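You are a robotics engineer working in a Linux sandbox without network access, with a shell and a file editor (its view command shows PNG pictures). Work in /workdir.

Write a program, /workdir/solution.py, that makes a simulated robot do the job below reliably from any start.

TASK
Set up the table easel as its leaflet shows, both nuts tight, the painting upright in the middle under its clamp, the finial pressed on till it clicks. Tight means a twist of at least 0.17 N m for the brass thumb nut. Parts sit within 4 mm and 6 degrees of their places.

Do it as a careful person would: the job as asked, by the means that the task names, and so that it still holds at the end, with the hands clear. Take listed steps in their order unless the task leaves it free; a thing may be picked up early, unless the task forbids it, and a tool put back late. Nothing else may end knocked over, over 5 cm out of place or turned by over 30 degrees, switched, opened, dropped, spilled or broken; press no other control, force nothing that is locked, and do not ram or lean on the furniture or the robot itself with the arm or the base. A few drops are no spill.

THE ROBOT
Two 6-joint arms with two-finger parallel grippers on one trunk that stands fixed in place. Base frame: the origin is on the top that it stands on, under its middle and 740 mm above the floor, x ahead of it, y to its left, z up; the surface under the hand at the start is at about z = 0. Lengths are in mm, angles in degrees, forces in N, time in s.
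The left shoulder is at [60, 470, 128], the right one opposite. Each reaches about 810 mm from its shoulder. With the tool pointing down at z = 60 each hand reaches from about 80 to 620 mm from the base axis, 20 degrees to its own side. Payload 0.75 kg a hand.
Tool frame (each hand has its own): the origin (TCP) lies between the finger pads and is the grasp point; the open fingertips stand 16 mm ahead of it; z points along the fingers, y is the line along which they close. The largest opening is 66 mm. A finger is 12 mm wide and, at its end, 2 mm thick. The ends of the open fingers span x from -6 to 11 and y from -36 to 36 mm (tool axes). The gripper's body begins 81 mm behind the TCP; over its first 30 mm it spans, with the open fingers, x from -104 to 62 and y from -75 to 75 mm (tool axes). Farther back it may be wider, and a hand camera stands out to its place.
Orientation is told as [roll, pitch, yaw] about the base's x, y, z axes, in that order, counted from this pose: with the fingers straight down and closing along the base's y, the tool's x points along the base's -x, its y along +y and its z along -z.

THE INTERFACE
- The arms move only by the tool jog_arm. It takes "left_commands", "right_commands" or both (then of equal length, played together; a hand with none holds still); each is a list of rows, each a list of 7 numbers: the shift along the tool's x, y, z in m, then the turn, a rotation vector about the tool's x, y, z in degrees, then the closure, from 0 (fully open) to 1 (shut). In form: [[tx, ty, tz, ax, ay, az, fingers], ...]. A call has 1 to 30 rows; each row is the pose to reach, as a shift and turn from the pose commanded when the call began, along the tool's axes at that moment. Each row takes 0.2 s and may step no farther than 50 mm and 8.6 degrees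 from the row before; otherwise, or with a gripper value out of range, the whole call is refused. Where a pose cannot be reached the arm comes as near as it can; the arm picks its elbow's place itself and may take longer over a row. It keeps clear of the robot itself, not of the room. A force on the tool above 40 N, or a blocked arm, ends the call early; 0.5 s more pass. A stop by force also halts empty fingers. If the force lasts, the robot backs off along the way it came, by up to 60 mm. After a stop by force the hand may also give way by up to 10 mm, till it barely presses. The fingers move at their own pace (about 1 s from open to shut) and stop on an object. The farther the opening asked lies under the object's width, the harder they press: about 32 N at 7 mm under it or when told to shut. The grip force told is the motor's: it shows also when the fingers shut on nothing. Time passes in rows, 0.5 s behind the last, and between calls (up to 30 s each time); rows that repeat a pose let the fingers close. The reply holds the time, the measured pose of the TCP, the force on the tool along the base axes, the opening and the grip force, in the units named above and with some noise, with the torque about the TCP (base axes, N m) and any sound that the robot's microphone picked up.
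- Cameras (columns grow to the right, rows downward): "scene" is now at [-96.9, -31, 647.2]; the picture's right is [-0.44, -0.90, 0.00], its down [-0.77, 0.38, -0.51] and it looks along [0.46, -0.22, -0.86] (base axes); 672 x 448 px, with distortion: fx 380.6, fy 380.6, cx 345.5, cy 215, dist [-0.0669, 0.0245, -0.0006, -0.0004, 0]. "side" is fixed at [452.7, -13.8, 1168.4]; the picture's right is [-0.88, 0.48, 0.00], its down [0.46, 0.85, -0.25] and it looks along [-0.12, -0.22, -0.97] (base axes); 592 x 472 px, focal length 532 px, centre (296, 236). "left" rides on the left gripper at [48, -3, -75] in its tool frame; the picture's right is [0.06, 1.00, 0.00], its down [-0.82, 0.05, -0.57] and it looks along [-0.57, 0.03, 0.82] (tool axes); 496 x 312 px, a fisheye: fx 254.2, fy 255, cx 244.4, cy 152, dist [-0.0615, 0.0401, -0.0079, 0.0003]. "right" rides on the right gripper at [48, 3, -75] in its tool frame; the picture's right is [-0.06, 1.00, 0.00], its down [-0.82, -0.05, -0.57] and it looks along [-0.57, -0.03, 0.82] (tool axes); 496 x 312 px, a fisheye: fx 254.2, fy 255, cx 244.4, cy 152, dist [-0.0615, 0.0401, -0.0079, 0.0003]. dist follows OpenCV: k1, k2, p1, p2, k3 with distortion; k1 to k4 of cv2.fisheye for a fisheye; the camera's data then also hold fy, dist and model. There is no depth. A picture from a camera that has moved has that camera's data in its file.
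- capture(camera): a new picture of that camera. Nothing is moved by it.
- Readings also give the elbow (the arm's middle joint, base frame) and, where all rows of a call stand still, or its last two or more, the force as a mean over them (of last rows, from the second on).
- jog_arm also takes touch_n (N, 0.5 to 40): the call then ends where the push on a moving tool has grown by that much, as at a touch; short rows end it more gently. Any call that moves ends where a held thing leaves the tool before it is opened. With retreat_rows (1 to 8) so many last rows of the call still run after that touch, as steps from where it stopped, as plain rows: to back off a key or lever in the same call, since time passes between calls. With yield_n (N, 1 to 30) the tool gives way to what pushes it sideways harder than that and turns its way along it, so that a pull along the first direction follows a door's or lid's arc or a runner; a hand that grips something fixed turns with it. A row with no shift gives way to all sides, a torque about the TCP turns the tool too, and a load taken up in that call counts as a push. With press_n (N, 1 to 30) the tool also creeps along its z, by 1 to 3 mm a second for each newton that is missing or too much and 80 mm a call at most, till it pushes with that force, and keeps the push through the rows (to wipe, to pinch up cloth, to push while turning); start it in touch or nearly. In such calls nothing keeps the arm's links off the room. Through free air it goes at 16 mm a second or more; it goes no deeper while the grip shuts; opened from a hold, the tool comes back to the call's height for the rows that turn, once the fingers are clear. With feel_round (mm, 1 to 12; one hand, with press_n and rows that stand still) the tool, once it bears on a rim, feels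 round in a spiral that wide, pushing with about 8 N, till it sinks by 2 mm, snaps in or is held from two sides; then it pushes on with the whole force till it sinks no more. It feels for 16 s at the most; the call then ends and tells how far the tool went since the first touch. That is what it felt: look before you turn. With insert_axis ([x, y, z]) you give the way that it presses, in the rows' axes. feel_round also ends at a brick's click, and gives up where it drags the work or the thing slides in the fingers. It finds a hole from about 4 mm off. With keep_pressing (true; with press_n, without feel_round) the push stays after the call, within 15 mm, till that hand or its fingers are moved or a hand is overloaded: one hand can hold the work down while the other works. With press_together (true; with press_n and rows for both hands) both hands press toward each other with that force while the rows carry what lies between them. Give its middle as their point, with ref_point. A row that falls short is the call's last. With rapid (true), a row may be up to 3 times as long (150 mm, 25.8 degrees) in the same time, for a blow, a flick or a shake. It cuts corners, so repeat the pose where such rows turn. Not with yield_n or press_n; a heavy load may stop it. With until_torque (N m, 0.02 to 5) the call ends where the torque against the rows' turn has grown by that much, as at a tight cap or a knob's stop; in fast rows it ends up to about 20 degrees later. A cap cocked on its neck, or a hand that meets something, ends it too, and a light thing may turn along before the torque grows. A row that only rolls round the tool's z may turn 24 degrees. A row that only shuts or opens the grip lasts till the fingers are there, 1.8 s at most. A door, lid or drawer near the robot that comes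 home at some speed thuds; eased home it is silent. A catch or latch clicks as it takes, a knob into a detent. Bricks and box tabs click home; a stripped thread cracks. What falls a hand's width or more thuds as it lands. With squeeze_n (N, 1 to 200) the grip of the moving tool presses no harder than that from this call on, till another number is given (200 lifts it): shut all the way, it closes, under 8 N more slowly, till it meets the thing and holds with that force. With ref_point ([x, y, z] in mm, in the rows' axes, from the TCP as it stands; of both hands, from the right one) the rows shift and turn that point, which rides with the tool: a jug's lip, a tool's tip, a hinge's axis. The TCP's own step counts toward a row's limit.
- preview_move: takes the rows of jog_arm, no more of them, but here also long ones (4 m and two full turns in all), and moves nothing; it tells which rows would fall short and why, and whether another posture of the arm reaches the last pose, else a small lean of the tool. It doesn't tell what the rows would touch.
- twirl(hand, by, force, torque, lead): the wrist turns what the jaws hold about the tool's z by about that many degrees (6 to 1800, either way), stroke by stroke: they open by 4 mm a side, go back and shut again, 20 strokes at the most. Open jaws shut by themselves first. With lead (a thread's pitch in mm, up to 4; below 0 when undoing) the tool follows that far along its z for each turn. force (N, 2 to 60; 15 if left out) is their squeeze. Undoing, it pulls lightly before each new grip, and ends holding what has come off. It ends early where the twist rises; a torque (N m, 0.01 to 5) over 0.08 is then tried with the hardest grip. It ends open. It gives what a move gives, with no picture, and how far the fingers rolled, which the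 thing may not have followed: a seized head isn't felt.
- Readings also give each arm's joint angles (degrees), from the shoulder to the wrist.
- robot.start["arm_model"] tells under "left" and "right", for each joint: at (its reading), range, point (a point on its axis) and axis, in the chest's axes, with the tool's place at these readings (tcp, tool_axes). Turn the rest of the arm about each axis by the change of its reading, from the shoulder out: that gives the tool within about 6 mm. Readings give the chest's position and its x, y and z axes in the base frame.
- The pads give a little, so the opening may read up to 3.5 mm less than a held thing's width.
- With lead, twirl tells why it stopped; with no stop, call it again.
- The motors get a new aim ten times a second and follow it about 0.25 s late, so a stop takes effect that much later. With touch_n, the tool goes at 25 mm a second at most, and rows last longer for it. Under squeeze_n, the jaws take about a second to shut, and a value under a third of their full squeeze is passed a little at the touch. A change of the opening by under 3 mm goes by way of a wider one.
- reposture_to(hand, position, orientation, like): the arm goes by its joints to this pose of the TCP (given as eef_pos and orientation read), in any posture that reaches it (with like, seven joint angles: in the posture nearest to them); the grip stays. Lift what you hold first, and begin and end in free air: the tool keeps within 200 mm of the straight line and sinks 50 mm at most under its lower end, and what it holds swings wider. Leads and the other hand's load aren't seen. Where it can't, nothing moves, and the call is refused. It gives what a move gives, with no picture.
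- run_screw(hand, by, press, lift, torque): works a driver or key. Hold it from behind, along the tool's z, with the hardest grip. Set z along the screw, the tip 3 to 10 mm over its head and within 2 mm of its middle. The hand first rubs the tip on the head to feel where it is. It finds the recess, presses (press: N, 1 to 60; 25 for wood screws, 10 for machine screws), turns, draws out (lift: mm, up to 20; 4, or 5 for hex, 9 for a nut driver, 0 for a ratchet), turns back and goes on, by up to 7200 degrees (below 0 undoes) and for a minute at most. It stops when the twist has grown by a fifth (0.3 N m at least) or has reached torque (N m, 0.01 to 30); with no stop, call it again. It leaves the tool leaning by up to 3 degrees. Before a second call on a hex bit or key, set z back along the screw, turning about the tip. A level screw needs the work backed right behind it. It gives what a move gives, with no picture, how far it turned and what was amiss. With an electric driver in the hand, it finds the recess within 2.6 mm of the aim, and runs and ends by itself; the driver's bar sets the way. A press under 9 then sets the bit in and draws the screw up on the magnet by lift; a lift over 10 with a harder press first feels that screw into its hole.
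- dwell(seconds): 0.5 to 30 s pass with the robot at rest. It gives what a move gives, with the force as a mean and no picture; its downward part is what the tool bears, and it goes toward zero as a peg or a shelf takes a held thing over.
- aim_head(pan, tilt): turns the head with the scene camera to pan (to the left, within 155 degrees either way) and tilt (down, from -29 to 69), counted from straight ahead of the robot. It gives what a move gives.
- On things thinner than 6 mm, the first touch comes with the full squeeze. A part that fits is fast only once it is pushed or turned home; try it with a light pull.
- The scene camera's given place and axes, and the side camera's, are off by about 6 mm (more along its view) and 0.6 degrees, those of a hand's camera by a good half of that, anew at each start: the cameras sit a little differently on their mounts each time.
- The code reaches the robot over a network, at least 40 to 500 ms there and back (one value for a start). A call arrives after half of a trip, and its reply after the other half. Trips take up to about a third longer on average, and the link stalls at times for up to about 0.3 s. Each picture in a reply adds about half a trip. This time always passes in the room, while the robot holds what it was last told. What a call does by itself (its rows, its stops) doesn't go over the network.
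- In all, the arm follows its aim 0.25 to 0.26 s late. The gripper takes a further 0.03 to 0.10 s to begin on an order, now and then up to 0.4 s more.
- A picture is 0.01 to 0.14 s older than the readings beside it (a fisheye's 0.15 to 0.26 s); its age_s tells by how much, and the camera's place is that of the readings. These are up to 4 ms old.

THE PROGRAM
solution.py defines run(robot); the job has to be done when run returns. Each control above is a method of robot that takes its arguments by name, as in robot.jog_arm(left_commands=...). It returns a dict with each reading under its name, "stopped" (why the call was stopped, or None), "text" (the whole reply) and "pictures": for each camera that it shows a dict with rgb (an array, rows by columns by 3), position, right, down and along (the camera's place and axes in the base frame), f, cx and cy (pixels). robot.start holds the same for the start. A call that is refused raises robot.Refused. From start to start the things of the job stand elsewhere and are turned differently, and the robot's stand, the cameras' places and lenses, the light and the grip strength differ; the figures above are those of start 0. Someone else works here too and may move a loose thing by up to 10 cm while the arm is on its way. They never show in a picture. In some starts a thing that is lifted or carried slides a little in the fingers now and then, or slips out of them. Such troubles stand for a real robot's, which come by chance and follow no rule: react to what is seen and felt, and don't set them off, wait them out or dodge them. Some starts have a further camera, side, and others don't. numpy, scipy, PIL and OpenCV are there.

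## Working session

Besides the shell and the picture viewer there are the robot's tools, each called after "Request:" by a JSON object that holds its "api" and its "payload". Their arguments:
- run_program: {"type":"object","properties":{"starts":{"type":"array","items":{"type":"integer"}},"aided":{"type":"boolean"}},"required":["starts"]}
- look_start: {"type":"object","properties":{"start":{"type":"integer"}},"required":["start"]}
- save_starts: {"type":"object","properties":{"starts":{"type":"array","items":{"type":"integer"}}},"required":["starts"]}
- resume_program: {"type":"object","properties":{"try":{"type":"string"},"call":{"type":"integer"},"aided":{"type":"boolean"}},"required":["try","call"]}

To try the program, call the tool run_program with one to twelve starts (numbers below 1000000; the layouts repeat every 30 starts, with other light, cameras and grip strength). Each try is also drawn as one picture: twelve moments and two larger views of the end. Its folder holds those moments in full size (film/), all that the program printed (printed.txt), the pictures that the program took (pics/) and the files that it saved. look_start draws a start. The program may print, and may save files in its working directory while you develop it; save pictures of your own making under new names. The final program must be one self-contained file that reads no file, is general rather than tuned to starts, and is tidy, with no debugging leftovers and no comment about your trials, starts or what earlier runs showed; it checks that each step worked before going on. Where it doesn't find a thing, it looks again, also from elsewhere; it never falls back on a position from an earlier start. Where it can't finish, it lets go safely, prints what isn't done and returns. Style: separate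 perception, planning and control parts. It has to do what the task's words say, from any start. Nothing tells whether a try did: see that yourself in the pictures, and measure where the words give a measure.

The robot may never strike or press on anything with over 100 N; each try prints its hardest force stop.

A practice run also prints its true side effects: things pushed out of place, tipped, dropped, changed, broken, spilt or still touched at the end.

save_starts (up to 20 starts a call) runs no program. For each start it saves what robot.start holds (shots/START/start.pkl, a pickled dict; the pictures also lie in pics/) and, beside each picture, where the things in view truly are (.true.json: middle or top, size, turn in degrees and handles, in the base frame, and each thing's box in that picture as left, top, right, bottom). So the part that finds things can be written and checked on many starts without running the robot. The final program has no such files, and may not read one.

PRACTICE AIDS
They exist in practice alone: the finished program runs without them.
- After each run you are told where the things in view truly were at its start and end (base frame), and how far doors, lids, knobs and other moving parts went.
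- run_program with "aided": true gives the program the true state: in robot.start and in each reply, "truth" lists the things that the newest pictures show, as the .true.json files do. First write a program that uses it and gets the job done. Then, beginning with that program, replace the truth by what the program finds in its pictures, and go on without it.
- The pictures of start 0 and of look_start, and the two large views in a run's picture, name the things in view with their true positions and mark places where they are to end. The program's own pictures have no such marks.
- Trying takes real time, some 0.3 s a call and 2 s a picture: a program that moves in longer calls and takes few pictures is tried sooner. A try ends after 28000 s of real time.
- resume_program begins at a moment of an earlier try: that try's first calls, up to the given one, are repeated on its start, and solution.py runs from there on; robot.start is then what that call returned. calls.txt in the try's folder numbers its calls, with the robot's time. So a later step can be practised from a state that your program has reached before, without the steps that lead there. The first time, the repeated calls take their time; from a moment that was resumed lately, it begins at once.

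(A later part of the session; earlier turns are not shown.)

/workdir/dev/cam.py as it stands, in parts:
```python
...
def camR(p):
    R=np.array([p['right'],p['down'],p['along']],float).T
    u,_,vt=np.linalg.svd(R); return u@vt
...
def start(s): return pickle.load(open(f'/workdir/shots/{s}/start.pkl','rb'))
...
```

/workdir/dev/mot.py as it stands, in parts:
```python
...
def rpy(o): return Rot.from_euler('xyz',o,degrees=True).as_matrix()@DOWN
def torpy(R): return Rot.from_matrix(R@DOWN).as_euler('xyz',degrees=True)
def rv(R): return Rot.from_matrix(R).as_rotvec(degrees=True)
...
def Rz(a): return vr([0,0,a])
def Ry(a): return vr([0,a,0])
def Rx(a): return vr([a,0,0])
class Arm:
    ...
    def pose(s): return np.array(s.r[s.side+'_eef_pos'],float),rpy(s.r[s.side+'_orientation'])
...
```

View /workdir/v/a.png

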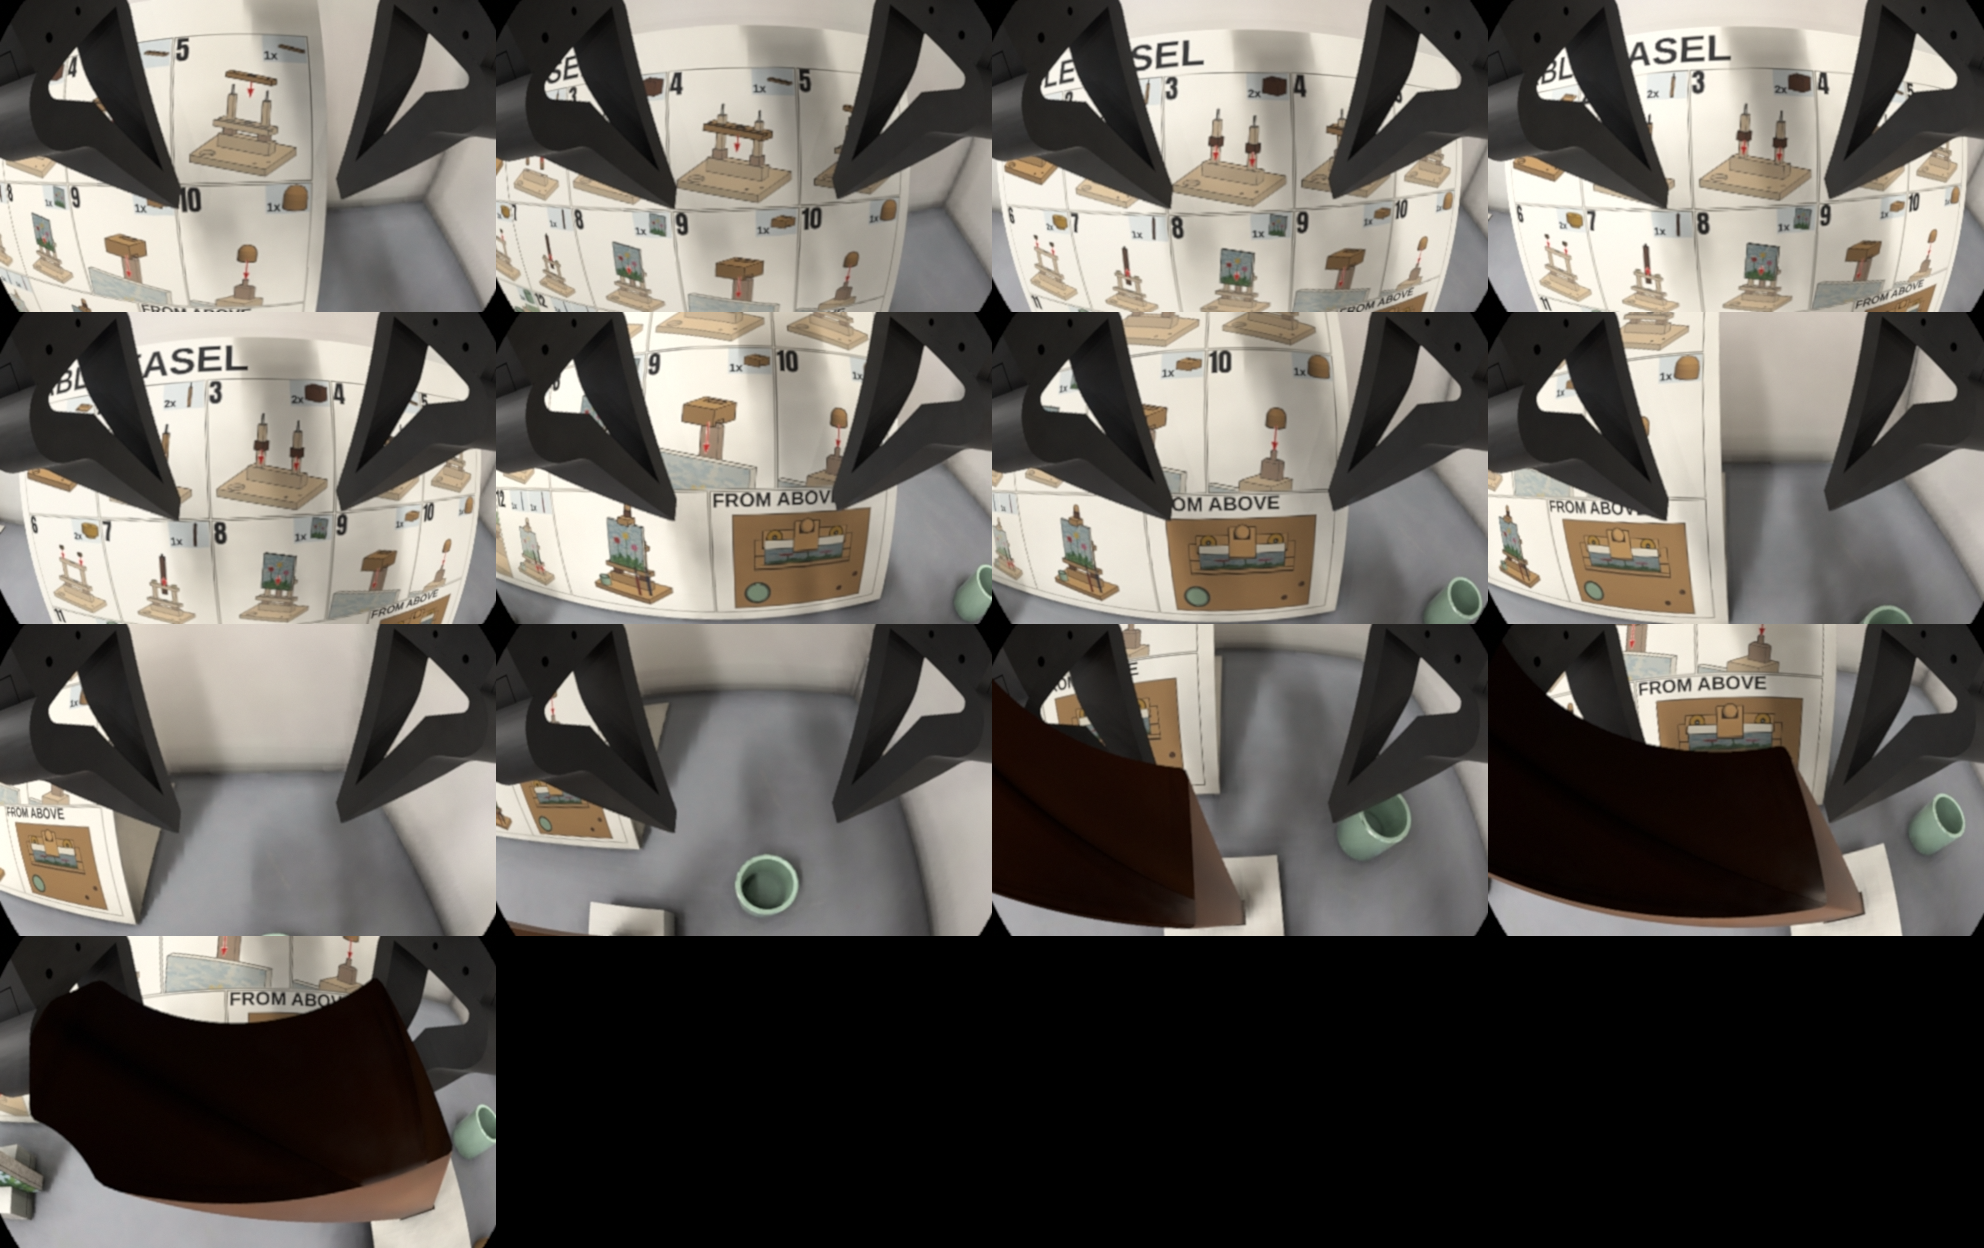

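```bash
cd /workdir; python3 -c "
import cv2,numpy as np,glob
def L(n): return cv2.imread('runs/004_start2/pics/%03d_right.png'%n)[::-1,::-1]
def Z(n,x,y,w=160,h=160,k=4): return cv2.resize(L(n)[y:y+h,x:x+w],None,fx=k,fy=k,interpolation=cv2.INTER_LANCZOS4)
cv2.imwrite('v/a.png',np.vstack([np.hstack([Z(14,190,55),Z(7,165,60),Z(5,165,30)]),np.hstack([Z(16,150,30),Z(18,20,152),Z(18,180,152)])]))
"
```

```text
(no output)
```

View /workdir/v/a.png

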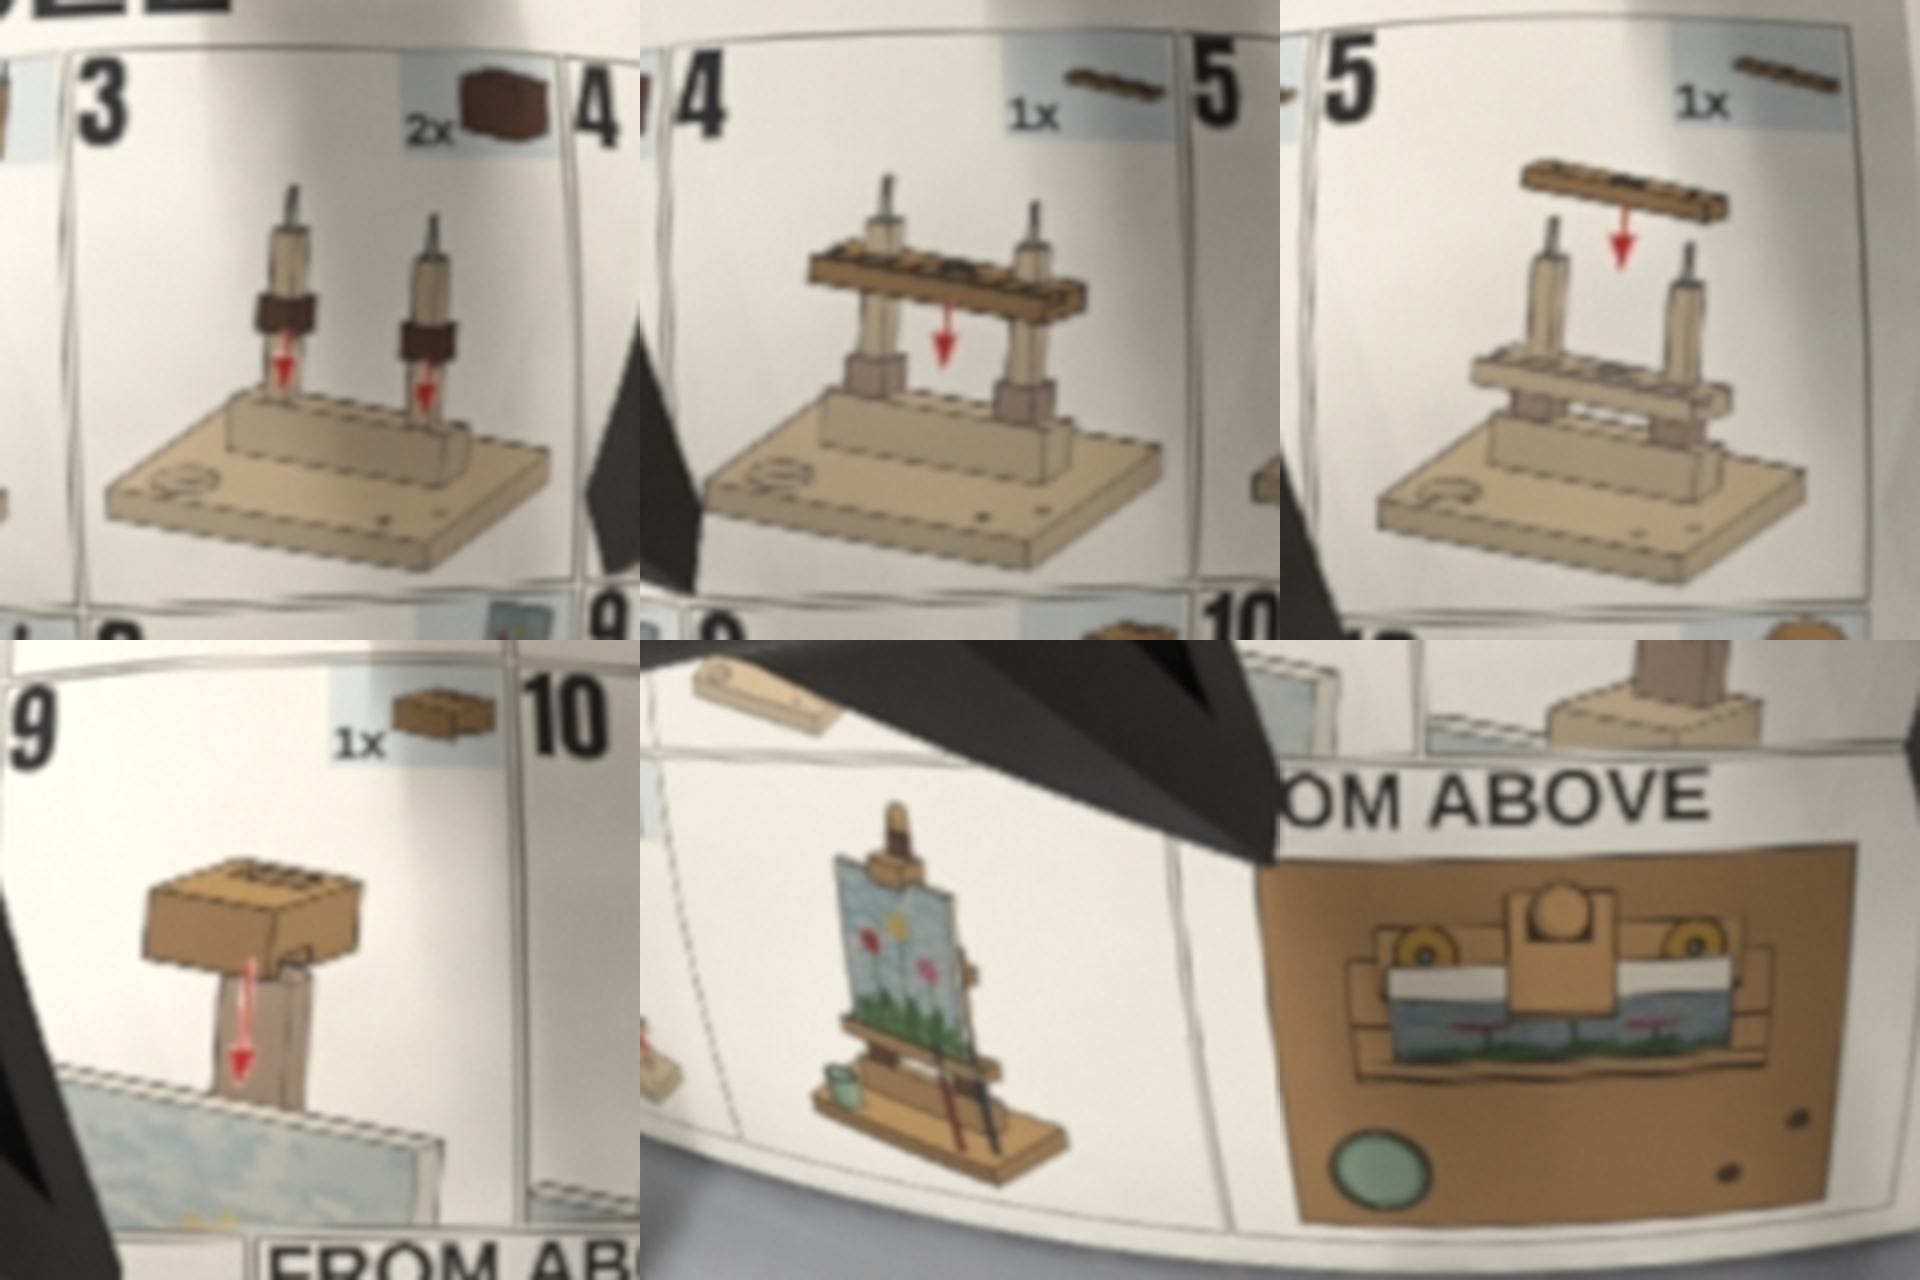

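```bash
cd /workdir; cat > dev/kin.py <<'E'
import numpy as np
from mot import *
UP=np.hypot(59.55,300.); UPA=np.degrees(np.arctan2(59.55,300.)); FORE=300.; HAND=199.7
def sh(side): return np.array([60.,470. if side=='left' else -470.,128.])
def six(q7): return np.array(q7,float)[[0,1,3,4,5,6]]
def frames(side,q):
    m=-1 if side=='left' else 1
    R1=Rz(m*q[0]); R2=R1@Ry(q[1]); e=sh(side)+R2@[59.55,0,300.]
    R3=R2@Ry(q[2]-90); w=e+R3@[FORE,0,0]
    R4=R3@Rx(m*q[3]); R5=R4@Ry(q[4]); R6=R5@Rx(m*q[5])
    p=w+R6@[HAND,0,0]
    R=R6@np.array([[0,0,1],[0,1,0],[-1,0,0.]]).T.T@np.eye(3)
    R=R6@np.array([[0,0,1],[0,1,0],[-1,0,0.]])
    axes=[m*np.array([0,0,1.]),R1[:,1],R1[:,1],m*R3[:,0],R4[:,1],m*R5[:,0]]
    return p,R,axes,[sh(side),sh(side),e,w,w,w]
def fk(side,q): return frames(side,q)[:2]
def jac(side,q):
    p,R,ax,pt=frames(side,q)
    return np.array([np.r_[np.cross(a,p-o)*np.pi/180,a] for a,o in zip(ax,pt)]).T
def ik(side,p,R,near=None):
    m=-1 if side=='left' else 1
    w=np.array(p)-R[:,2]*HAND-sh(side); q0=np.degrees(np.arctan2(w[1],w[0])); r=np.hypot(w[0],w[1]); d=np.hypot(r,w[2])
    if d>UP+FORE-1e-6: return None
    a=np.degrees(np.arccos((UP**2+d*d-FORE**2)/(2*UP*d))); g=np.degrees(np.arccos((UP**2+FORE**2-d*d)/(2*UP*FORE)))
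    q1=np.degrees(np.arctan2(r,w[2]))-a-UPA; q2=180-g+UPA
    R3=Rz(q0)@Ry(q1+q2-90); M=R3.T@R@np.array([[0,0,1],[0,1,0],[-1,0,0.]]).T
    e=Rot.from_matrix(M).as_euler('XYX',degrees=True)
    q=np.array([m*q0,q1,q2,m*e[0],e[1],m*e[2]])
    return q
E
python3 - <<'E'
import sys; sys.path.insert(0,'dev')
from cam import *; from kin import *
for s in (0,8,3):
    st=start(s)
    for side in ('left','right'):
        am=st['arm_model'][side]; q=six(am['at']); p,R=fk(side,q)
        print(p-np.array(am['tcp'])-[0,0,128],rv(R.T@np.array(am['tool_axes']).T).round(2),(p-st[side+'_eef_pos']).round(2),(ik(side,st[side+'_eef_pos'],rpy(st[side+'_orientation']))-q).round(2))
        c=st['pictures'][side]; R=rpy(st[side+'_orientation']); print('   cam',(R.T@(c['position']-st[side+'_eef_pos'])).round(1),(R.T@camR(c)).T.round(3).tolist(),c['f'],c['cx'],c['cy'],c['dist'])
E
```

```text
[-0.03086185 -0.02084667 -0.04925264] [ 0.   -0.05 -0.04] [ 0.07  0.08 -0.25] [ 0.01 -0.07  0.03  0.01 -0.04  0.01]
   cam [ 47.   -3.2 -74.7] [[0.062, 0.998, 0.001], [-0.817, 0.051, -0.575], [-0.574, 0.035, 0.818]] 254.2 244.4 152.0 [-0.0615  0.0401 -0.0079  0.0003]
[-0.04942685 -0.01089823  0.03363436] [ 0.   -0.04  0.04] [0.05 0.29 0.13] [-0.01 -0.06  0.08 -0.06 -0.06 -0.02]
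   cam [ 48.8   3.3 -73.6] [[-0.059, 0.998, -0.0], [-0.817, -0.048, -0.575], [-0.574, -0.033, 0.818]] 254.2 244.4 152.0 [-0.0615  0.0401 -0.0079  0.0003]
[-0.05444975  0.00140654  0.05791832] [-0.   -0.05 -0.05] [-0.05 -0.1   0.16] [-0.   -0.3   0.61 -0.02 -0.37  0.08]
   cam [ 48.5  -2.7 -75.1] [[0.061, 0.998, -0.001], [-0.816, 0.049, -0.576], [-0.575, 0.036, 0.818]] 254.2 244.4 152.0 [-0.0615  0.0401 -0.0079  0.0003]
[-0.05274399  0.00842344 -0.06329777] [-0.01 -0.05  0.05] [-0.05  0.11  0.14] [-0.02 -0.05  0.08 -0.01 -0.09  0.05]
   cam [ 46.7   3.  -73.7] [[-0.058, 0.998, 0.0], [-0.816, -0.047, -0.576], [-0.575, -0.033, 0.818]] 254.2 244.4 152.0 [-0.0615  0.0401 -0.0079  0.0003]
[-0.15021499 -0.05021895  0.00757441] [-0.01 -0.05 -0.04] [-0.15 -0.05  0.11] [-0.02 -0.02  0.04  0.02 -0.09 -0.01]
   cam [ 47.7  -3.1 -75.1] [[0.059, 0.998, 0.0], [-0.817, 0.048, -0.575], [-0.574, 0.034, 0.818]] 254.2 244.4 152.0 [-0.0615  0.0401 -0.0079  0.0003]
[-0.03868753  0.01909869 -0.02147157] [ 0.   -0.04  0.04] [-0.14  0.02 -0.12] [-0.   -0.02 -0.01 -0.04 -0.03 -0.01]
   cam [ 48.6   3.4 -73.9] [[-0.062, 0.998, 0.001], [-0.817, -0.05, -0.575], [-0.574, -0.037, 0.818]] 254.2 244.4 152.0 [-0.0615  0.0401 -0.0079  0.0003]
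```

```bash
cd /workdir; cat >> dev/kin.py <<'E'
LIM=np.array([[-175,175],[-104,70],[2,178],[-175,175],[-105,126],[-175,175.]])
def ok(side,p,R):
    q=ik(side,p,R)
    return q is not None and np.all(q>LIM[:,0]+2) and np.all(q<LIM[:,1]-2) and q[2]>22
CAM=np.array([48,3,-75.]); CAX=np.array([-0.574,-0.033,0.818])
def lookpose(target,dist,yaw,pitch,roll=0):
    R=Rz(yaw)@Ry(pitch)@Rx(roll)@DOWN
    return np.array(target,float)-R@(CAM+CAX*dist),R
class KArm(Arm):
    log=[]
    def home(s,p,R):
        s.r=s.robot.reposture_to(hand=s.side,position=[float(x) for x in p],orientation=[float(x) for x in torpy(R)])
        s.cp=np.array(p,float); s.cR=R
    def goto(s,p,R=None,**kw):
        R=s.cR if R is None else R
        w=rv(s.cR.T@R)
        for f in np.linspace(0.1,1,10):
            if not ok(s.side,s.cp+f*(np.array(p)-s.cp),s.cR@vr(f*w)):
                print('UNREACHABLE',np.round(p),torpy(R).round(),f); return False
        s.go(p,R,**kw); return True
    def via(s,p,R,z,**kw):
        if not ok(s.side,p,R): print('UNREACHABLE',np.round(p),torpy(R).round()); return False
        if s.cp[2]<z: s.goto([*s.cp[:2],z])
        if p[2]<z and not s.goto([*p[:2],z],R): return False
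        return s.goto(p,R,**kw)
    def rep(s,tag=''):
        p,R=s.pose(); qc=ik(s.side,s.cp,s.cR); qm=ik(s.side,p,R)
        print(tag,'t',s.r['t'],'cmd',s.cp.round(1),torpy(s.cR).round(1),'err',(p-s.cp).round(1),'dq',(qm-qc).round(2),'q',qm.round(0),'F',s.get('force'),'T',s.get('wrist_torque'),'open',s.get('opening'),s.get('grasp_force'))
E
cat > solution.py <<'E'
import sys; sys.path.insert(0,'/workdir/dev')
from kin import *
import os
def run(robot):
    t0=time.time()
    a=KArm(robot,'right')
    a.home([290,-400,300],DOWN); a.rep('home')
    def shot(arm,tgt,dist,yaw,pitch,z=None,roll=0):
        p,R=lookpose(tgt,dist,yaw,pitch,roll)
        good=arm.via(p,R,z,hold=2) if z else arm.goto(p,R,hold=2)
        if good:
            arm.rep(); arm.r=robot.capture(camera=arm.side)
    B=[261,-224,40]
    shot(a,[420,-397,150],190,0,0)
    shot(a,[380,-397,140],200,0,25)
    shot(a,[390,-397,140],200,-60,0)
    shot(a,B,260,0,0,z=280)
    shot(a,B,240,0,30)
    shot(a,B,220,45,10)
    shot(a,B,220,90,0)
    shot(a,[275,-272,55],135,6,30)
    shot(a,[268,-176,55],135,6,30)
    shot(a,[268,-176,55],135,6,15)
    shot(a,[268,-176,55],135,50,0)
    shot(a,[205,-150,20],150,6,30)
    shot(a,[220,-300,20],150,6,30)
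    shot(a,[261,-224,30],200,6,-20)
    shot(a,[330,-55,10],140,40,10,z=150)
    shot(a,[330,-55,10],140,0,25)
    shot(a,[162,0,10],170,0,20,z=150)
    shot(a,[162,0,10],170,70,0)
    shot(a,[162,-30,10],140,70,-15)
    shot(a,[275,50,10],170,60,-15)
    shot(a,[275,30,10],150,20,10,roll=20)
    shot(a,[250,-490,10],150,0,25,z=280)
    shot(a,[386,-476,10],140,0,0,z=280)
    a.via([290,-400,300],DOWN,280)
    l=KArm(robot,'left',a.r)
    l.home([390,400,260],DOWN); l.rep('home')
    shot(l,[363,103,10],140,0,25,z=200)
    shot(l,[363,103,10],140,-70,-10)
    shot(l,[363,103,10],140,-30,0)
    shot(l,[453,-41,80],240,-30,-10,z=220)
    shot(l,[453,-41,80],240,-70,-10,z=220)
    print(time.time()-t0)
E
```

```text
(no output)
```

Request:
{"api": "run_program", "payload": {"starts": [2]}}

```text
start 2: the program ran to its end; ended at 101 s after 75 calls; force stops 0; side effects: none; picture: runs/005_start2/film.png
truly, at the start (base frame, mm): easel base middle [261.0, -224.0, 28.0], turned -84.0 degrees; easel post middle [338.0, -398.0, 84.0], turned -89.0 degrees; square collar middle [351.0, -59.0, 11.0], turned -111.0 degrees; easel post middle [393.0, -397.0, 84.0], turned -89.0 degrees; square collar middle [303.0, -51.0, 11.0], turned -103.0 degrees; canvas ledge middle [162.0, 0.0, 8.0], turned -109.0 degrees; head rail middle [275.0, 50.0, 7.0], turned -83.0 degrees; easel mast middle [448.0, -395.0, 106.0], turned -89.0 degrees; tulip painting middle [453.0, -41.0, 83.0], turned -78.0 degrees; canvas clamp middle [363.0, 103.0, 10.0], turned -79.0 degrees; water dipper middle [496.0, -494.0, 19.0], turned -119.0 degrees; short round brush middle [243.0, -400.0, 70.0], turned -89.0 degrees; short round brush middle [288.0, -399.0, 70.0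], turned -89.0 degrees; brass thumb nut middle [216.0, -469.0, 7.0], turned -22.0 degrees; brass thumb nut middle [279.0, -510.0, 7.0], turned 2.0 degrees; wooden finial middle [386.0, -476.0, 11.0], turned 21.0 degrees
truly, at the end (base frame, mm): easel base middle [261.0, -224.0, 28.0], turned -84.0 degrees; easel post middle [338.0, -398.0, 84.0], turned -89.0 degrees; square collar middle [351.0, -59.0, 11.0], turned -111.0 degrees; easel post middle [393.0, -397.0, 84.0], turned -89.0 degrees; square collar middle [303.0, -51.0, 11.0], turned -103.0 degrees; canvas ledge middle [169.0, 3.0, 8.0], turned -104.0 degrees; head rail middle [275.0, 50.0, 7.0], turned -83.0 degrees; easel mast middle [448.0, -395.0, 106.0], turned -89.0 degrees; tulip painting middle [460.0, -42.0, 83.0], turned -78.0 degrees; canvas clamp middle [363.0, 103.0, 10.0], turned -79.0 degrees; water dipper middle [496.0, -494.0, 19.0], turned -119.0 degrees; short round brush middle [243.0, -400.0, 70.0], turned -89.0 degrees; short round brush middle [288.0, -399.0, 70.0], turned -89.0 degrees; brass thumb nut middle [216.0, -469.0, 7.0], turned -22.0 degrees; brass thumb nut middle [279.0, -510.0, 7.0], turned 2.0 degrees; wooden finial middle [386.0, -476.0, 11.0], turned 21.0 degrees
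1.2 -2.  -4.1] dq [-0.1   0.47  0.   -0.29  0.36  0.26] q [73. 31. 74. 19. 82. 69.] F [0.3 1.2 1.7] T [-0.13  0.03  0.02] open 66.1 0.1
 t 56.2 cmd [142.6 -45.7  74.1] [ 0.  0. 70.] err [  0.8  -2.5 -17.4] dq [-0.27  2.58 -0.43  0.24  0.55 -0.17] q [79. 22. 93.  0. 68.  9.] F [ 1.7  4.5 -0.5] T [-0.12  0.04  0.  ] open 66.1 0.1
 t 58.2 cmd [146.3 -68.4  39.8] [  0. -15.  70.] err [ -0.6  -5.2 -14.5] dq [-0.28  1.89  0.13  0.73  0.31 -0.86] q [ 79.  13. 115.  -3.  39.  11.] F [ 0.5  3.6 -0.3] T [-0.12  0.05 -0.01] open 66.1 0.2
 t 60.1 cmd [240.5  -4.5  59. ] [  0. -15.  60.] err [-2.6 -3.8 -3.2] dq [ 0.11 -0.1   0.69  0.08  0.2  -0.11] q [70. 24. 92. -3. 51. 11.] F [-2.1 -4.5 -1.1] T [0.14 0.02 0.  ] open 66.1 0.1
 t 63.0 cmd [252.1   6.3  61.4] [20. 10. 20.] err [-0.7 -3.4 -7. ] dq [-0.04  0.35  0.72 -0.19 -0.25 -0.62] q [60. 32. 79. 24. 65. 32.] F [-1.8 -3.5 -0.2] T [ 0.09 -0.1  -0.02] open 66.1 0.1
 t 70.7 cmd [ 235.6 -488.    69.3] [ 0. 25. -0.] err [-0.  -0.8  1.1] dq [-0.36 -0.13 -0.12  0.08  0.25 -0.72] q [ -4.  -7. 134.  -2.  78.  -4.] F [-0.4 -0.1  1.7] T [ 0.    0.16 -0.04] open 66.1 0.1
 t 76.6 cmd [ 353.6 -474.4   49.5] [-0.  0.  0.] err [ 7.7  2.1 11.3] dq [-0.19 -1.3  -1.05  1.15  0.26 -0.38] q [ -1.  -2. 127.   1.  53.  -1.] F [ 1.5 -1.6 31.8] T [2.37 0.7  0.16] open 66.1 0.0
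home t 81.1 cmd [390. 400. 260.] [0. 0. 0.] err [-1.1  2.2 -6. ] dq [-0.4   0.    1.15  0.12 -0.56 -0.39] q [12. -4. 90.  0. 95. 12.] F [-3.6  1.3 -2.3] T [ 0.01 -0.09  0.03] open 66.0 0.0
 t 85.3 cmd [350.4 104.6  59.5] [ 0. 25.  0.] err [-1.  -0.7 -2.3] dq [ 0.19  0.33 -0.11 -0.11  0.02  0.29] q [44. 39. 67. 17. 92. 42.] F [ 1.  -0.8  1.3] T [ 0.09  0.1  -0.03] open 66.0 0.1
 t 89.0 cmd [351.3 139.9  43.3] [  0. -10. -70.] err [ -2.5   2.  -17.1] dq [ 0.1   2.27 -0.05 -0.1  -0.08  0.22] q [ 47.  21. 103.   5.  50. -26.] F [ 3.9 -4.7 -1.1] T [0.06 0.05 0.  ] open 66.0 0.1
 t 91.5 cmd [335.8 120.6  49.5] [  0.   0. -30.] err [-2.4  5.  -6.2] dq [-0.18  0.16  1.06  0.05 -0.28 -0.41] q [52. 24. 93.  0. 64. 21.] F [-2.9  4.3  0. ] T [-0.08 -0.04 -0.03] open 66.0 0.1
 t 96.0 cmd [360.7  18.  183.9] [ -0. -10. -30.] err [  1.4  -1.2 -24.1] dq [-0.18  2.86 -0.6   0.33  0.62 -0.24] q [58. 36. 50. -4. 88. 28.] F [ 5.  -8.   2.1] T [0.09 0.09 0.02] open 66.0 0.2
 t 100.3 cmd [420.2  63.5 183.9] [ -0. -10. -70.] err [  0.3  -1.5 -25.8] dq [ 0.17  2.54  0.3  -0.22 -0.11  0.21] q [ 47.  35.  51.   4.  87. -23.] F [ 5.5 -7.9  1.8] T [0.1  0.04 0.  ] open 66.0 0.0
118.25031185150146
```

```bash
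cd /workdir; head -18 runs/005_start2/printed.txt; cat > dev/mos.py <<'E'
import cv2,numpy as np,glob,sys,os
def mosaic(fs,out,cols=4,k=1.0):
    ims=[]
    for f in fs:
        im=cv2.imread(f)
        if 'right' in os.path.basename(f) or 'left' in os.path.basename(f): im=im[::-1,::-1]
        im=cv2.resize(im,(int(496*k),int(312*k)),interpolation=cv2.INTER_CUBIC)
        cv2.putText(im,os.path.basename(f)[:-4],(5,18),0,0.6,(0,0,255),2); ims.append(im)
    ims+=[ims[0]*0]*(-len(ims)%cols)
    cv2.imwrite(out,np.vstack([np.hstack(ims[i:i+cols]) for i in range(0,len(ims),cols)]))
if __name__=='__main__':
    run=glob.glob(f'/workdir/runs/{sys.argv[1]}*')[0]; a,b=int(sys.argv[2]),int(sys.argv[3])
    fs=[f for f in sorted(glob.glob(run+'/pics/*.png')) if not os.path.basename(f).startswith('000')][a:b]
    mosaic(fs,'/workdir/v/a.png',int(sys.argv[4]) if len(sys.argv)>4 else 4,float(sys.argv[5]) if len(sys.argv)>5 else 1)
E
python3 dev/mos.py 005 0 16
```

```text
home t 1.1 cmd [ 290. -400.  300.] [0. 0. 0.] err [-1.7 -0.5 -3.9] dq [ 0.04 -0.35  1.05 -0.04 -0.48 -0.17] q [ 17. -21.  98.  -0. 103.  17.] F [-2.6 -0.8 -1.9] T [ 0.07 -0.11  0.04] open 66.1 0.0
 t 2.7 cmd [ 358.9 -393.7  230.4] [0. 0. 0.] err [-0.6  0.8  1.4] dq [ 0.18  0.19 -0.46  0.    0.68  0.08] q [ 14.  -9. 100.   0.  90.  14.] F [-1.4 -0.5  1.3] T [-0.02  0.11  0.01] open 66.1 0.0
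 t 4.8 cmd [ 356.9 -393.4  248.5] [ 0. 25.  0.] err [ 0.4 -0.3 -3.7] dq [ 0.14  0.35  0.37 -0.37 -0.24 -0.01] q [ 11.   6.  83.   5. 116.  13.] F [-4.2 -0.6 -3.1] T [ 0.01 -0.1  -0.01] open 66.1 0.1
 t 8.2 cmd [ 359.7 -337.3  228.6] [  0.   0. -60.] err [ 1.4  1.3 -9.3] dq [ 0.01  1.78 -0.17  0.18  0.52  0.1 ] q [24. -4. 97.  0. 90. 84.] F [3.8 2.  1.6] T [0.01 0.13 0.06] open 66.1 0.0
 t 13.7 cmd [ 159.8 -218.4  177.7] [0. 0. 0.] err [ 1.4 -0.8 -0.4] dq [-0.38  0.42 -0.31  0.05  0.56 -0.49] q [ 68. -15. 116.   0.  80.  68.] F [-0.1  1.6  1.6] T [-0.13  0.01 -0.02] open 66.1 0.1
 t 15.9 cmd [ 243.9 -219.1  189.9] [ 0. 30.  0.] err [-1.   0.1 -2.5] dq [ 0.25  0.27  0.21 -0.18 -0.06  0.36] q [ 42.   5.  97.  20. 101.  42.] F [-2.5 -2.5 -0.9] T [ 0.03 -0.12 -0.07] open 66.1 0.1
 t 18.9 cmd [ 216.4 -262.6  157. ] [-0. 10. 45.] err [ 0.5 -0.1 -7.2] dq [-0.1   1.65 -0.05 -0.    0.21  0.35] q [ 52.  -9. 116.   1.  85.   7.] F [2.6 3.5 0.4] T [-0.01  0.08 -0.05] open 66.1 0.1
 t 21.6 cmd [ 256.7 -302.3  145. ] [ 0.  0. 90.] err [-0.9 -0.7 -5.6] dq [ 0.06  1.21  0.02 -0.06  0.39  0.18] q [ 41. -15. 124.  -0.  73. -49.] F [3.1 2.5 0.5] T [-0.13  0.06  0.  ] open 66.1 0.0
 t 25.5 cmd [ 267.1 -271.4  100.4] [-0. 30.  6.] err [-2.  -1.3 -2.7] dq [ 0.19  0.03  0.58 -0.28 -0.36 -0.4 ] q [ 35.   9. 110.  13.  88.  24.] F [-3.5 -2.1  0. ] T [ 0.02 -0.13 -0.02] open 66.1 0.1
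 t 27.5 cmd [ 260.1 -175.4  100.4] [-0. 30.  6.] err [ 0.  -4.2 -2.5] dq [-0.32 -0.15  0.8  -0.32 -0.27 -0.31] q [45. 19. 96. 18. 90. 35.] F [-2.5 -3.6  0.1] T [ 0.04 -0.11  0.03] open 66.1 0.0
 t 29.4 cmd [ 248.6 -176.6   96.9] [ 0. 15.  6.] err [  0.3  -1.5 -11.7] dq [-0.24  2.18 -0.29  0.08  0.42 -0.43] q [ 51.  12. 104.  11.  77.  41.] F [3.2 3.5 0.4] T [-0.08  0.14 -0.01] open 66.1 0.0
 t 32.1 cmd [ 247.9 -197.7   90.4] [ 0.  0. 50.] err [ -0.1  -2.  -11. ] dq [-0.24  1.97 -0.07  0.11  0.2   0.  ] q [ 55.   3. 116.   0.  63.   5.] F [ 2.3  4.2 -1.1] T [-0.07  0.13 -0.03] open 66.1 0.0
 t 35.0 cmd [ 195.7 -149.    80.4] [-0. 30.  6.] err [-2.3 -2.2 -5.2] dq [ 0.27  0.48  0.51 -0.29 -0.21 -0.19] q [ 55.  17. 103.  22.  82.  41.] F [-2.7 -2.7 -0.4] T [ 0.08 -0.12 -0.03] open 66.1 0.1
 t 37.1 cmd [ 210.7 -299.    80.4] [-0. 30.  6.] err [-1.5 -2.  -8.4] dq [-0.2   1.77  0.35  0.02 -0.37 -0.11] q [ 36.   3. 125.  15.  81.  24.] F [ 2.6  2.6 -0.6] T [ 0.01  0.06 -0.06] open 66.1 0.0
 t 40.1 cmd [ 168.1 -230.1   90.4] [  0. -20.   6.] err [-0.5 -1.  -5.4] dq [0.02 1.19 0.01 0.09 0.02 0.08] q [ 80. -14. 136. -23.  56.  87.] F [1.3 3.7 0.1] T [-0.07  0.02 -0.05] open 66.1 0.0
 t 45.3 cmd [309.8 -69.8  54.5] [ 0. 10. 40.] err [-1.8 -0.6 -2.3] dq [ 0.21  0.05  0.4  -0.16 -0.2   0.41] q [57. 34. 74.  3. 82. 17.] F [0.4 0.  0.5] T [-0.12  0.01 -0.03] open 66.1 0.0
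 t 48.0 cmd [317.4 -53.4  59.5] [-0. 25. -0.] err [-1.5 -2.7 -5.8] dq [ 0.04  0.15  0.93 -0.29 -0.4  -0.24] q [51. 43. 62. 19. 93. 49.] F [-4.2 -4.6  0.3] T [ 0.1  -0.12 -0.05] open 66.1 0.1
 t 52.7 cmd [137.3   2.6  87.2] [ 0. 20.  0.] err [ 1.2 -2.  -4.1] dq [-0.1   0.47  0.   -0.29  0.36  0.26] q [73. 31. 74. 19. 82. 69.] F [0.3 1.2 1.7] T [-0.13  0.03  0.02] open 66.1 0.1
```

View /workdir/v/a.png

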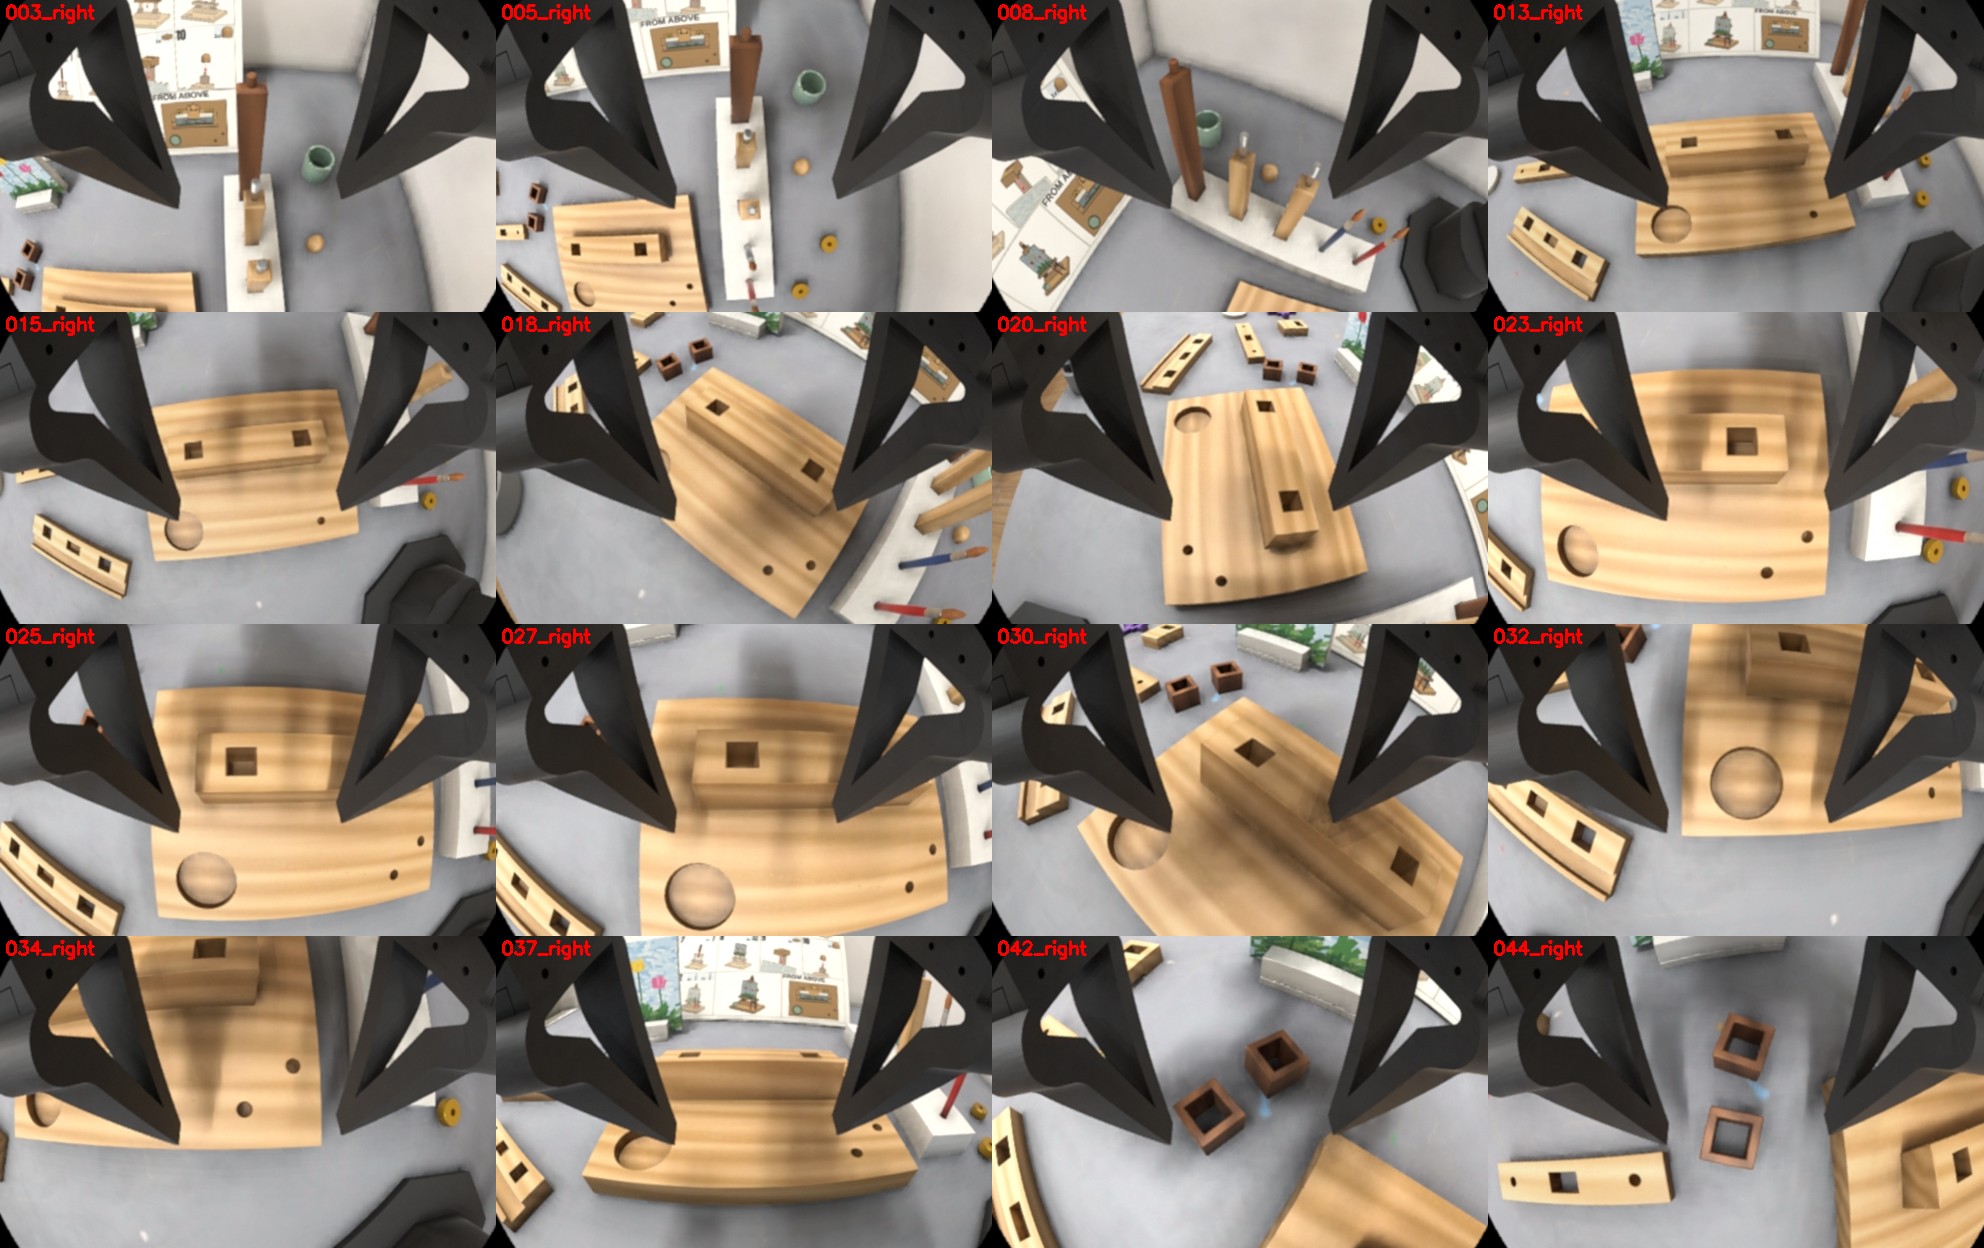

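```bash
cd /workdir; python3 dev/mos.py 005 16 32
```

```text
(no output)
```

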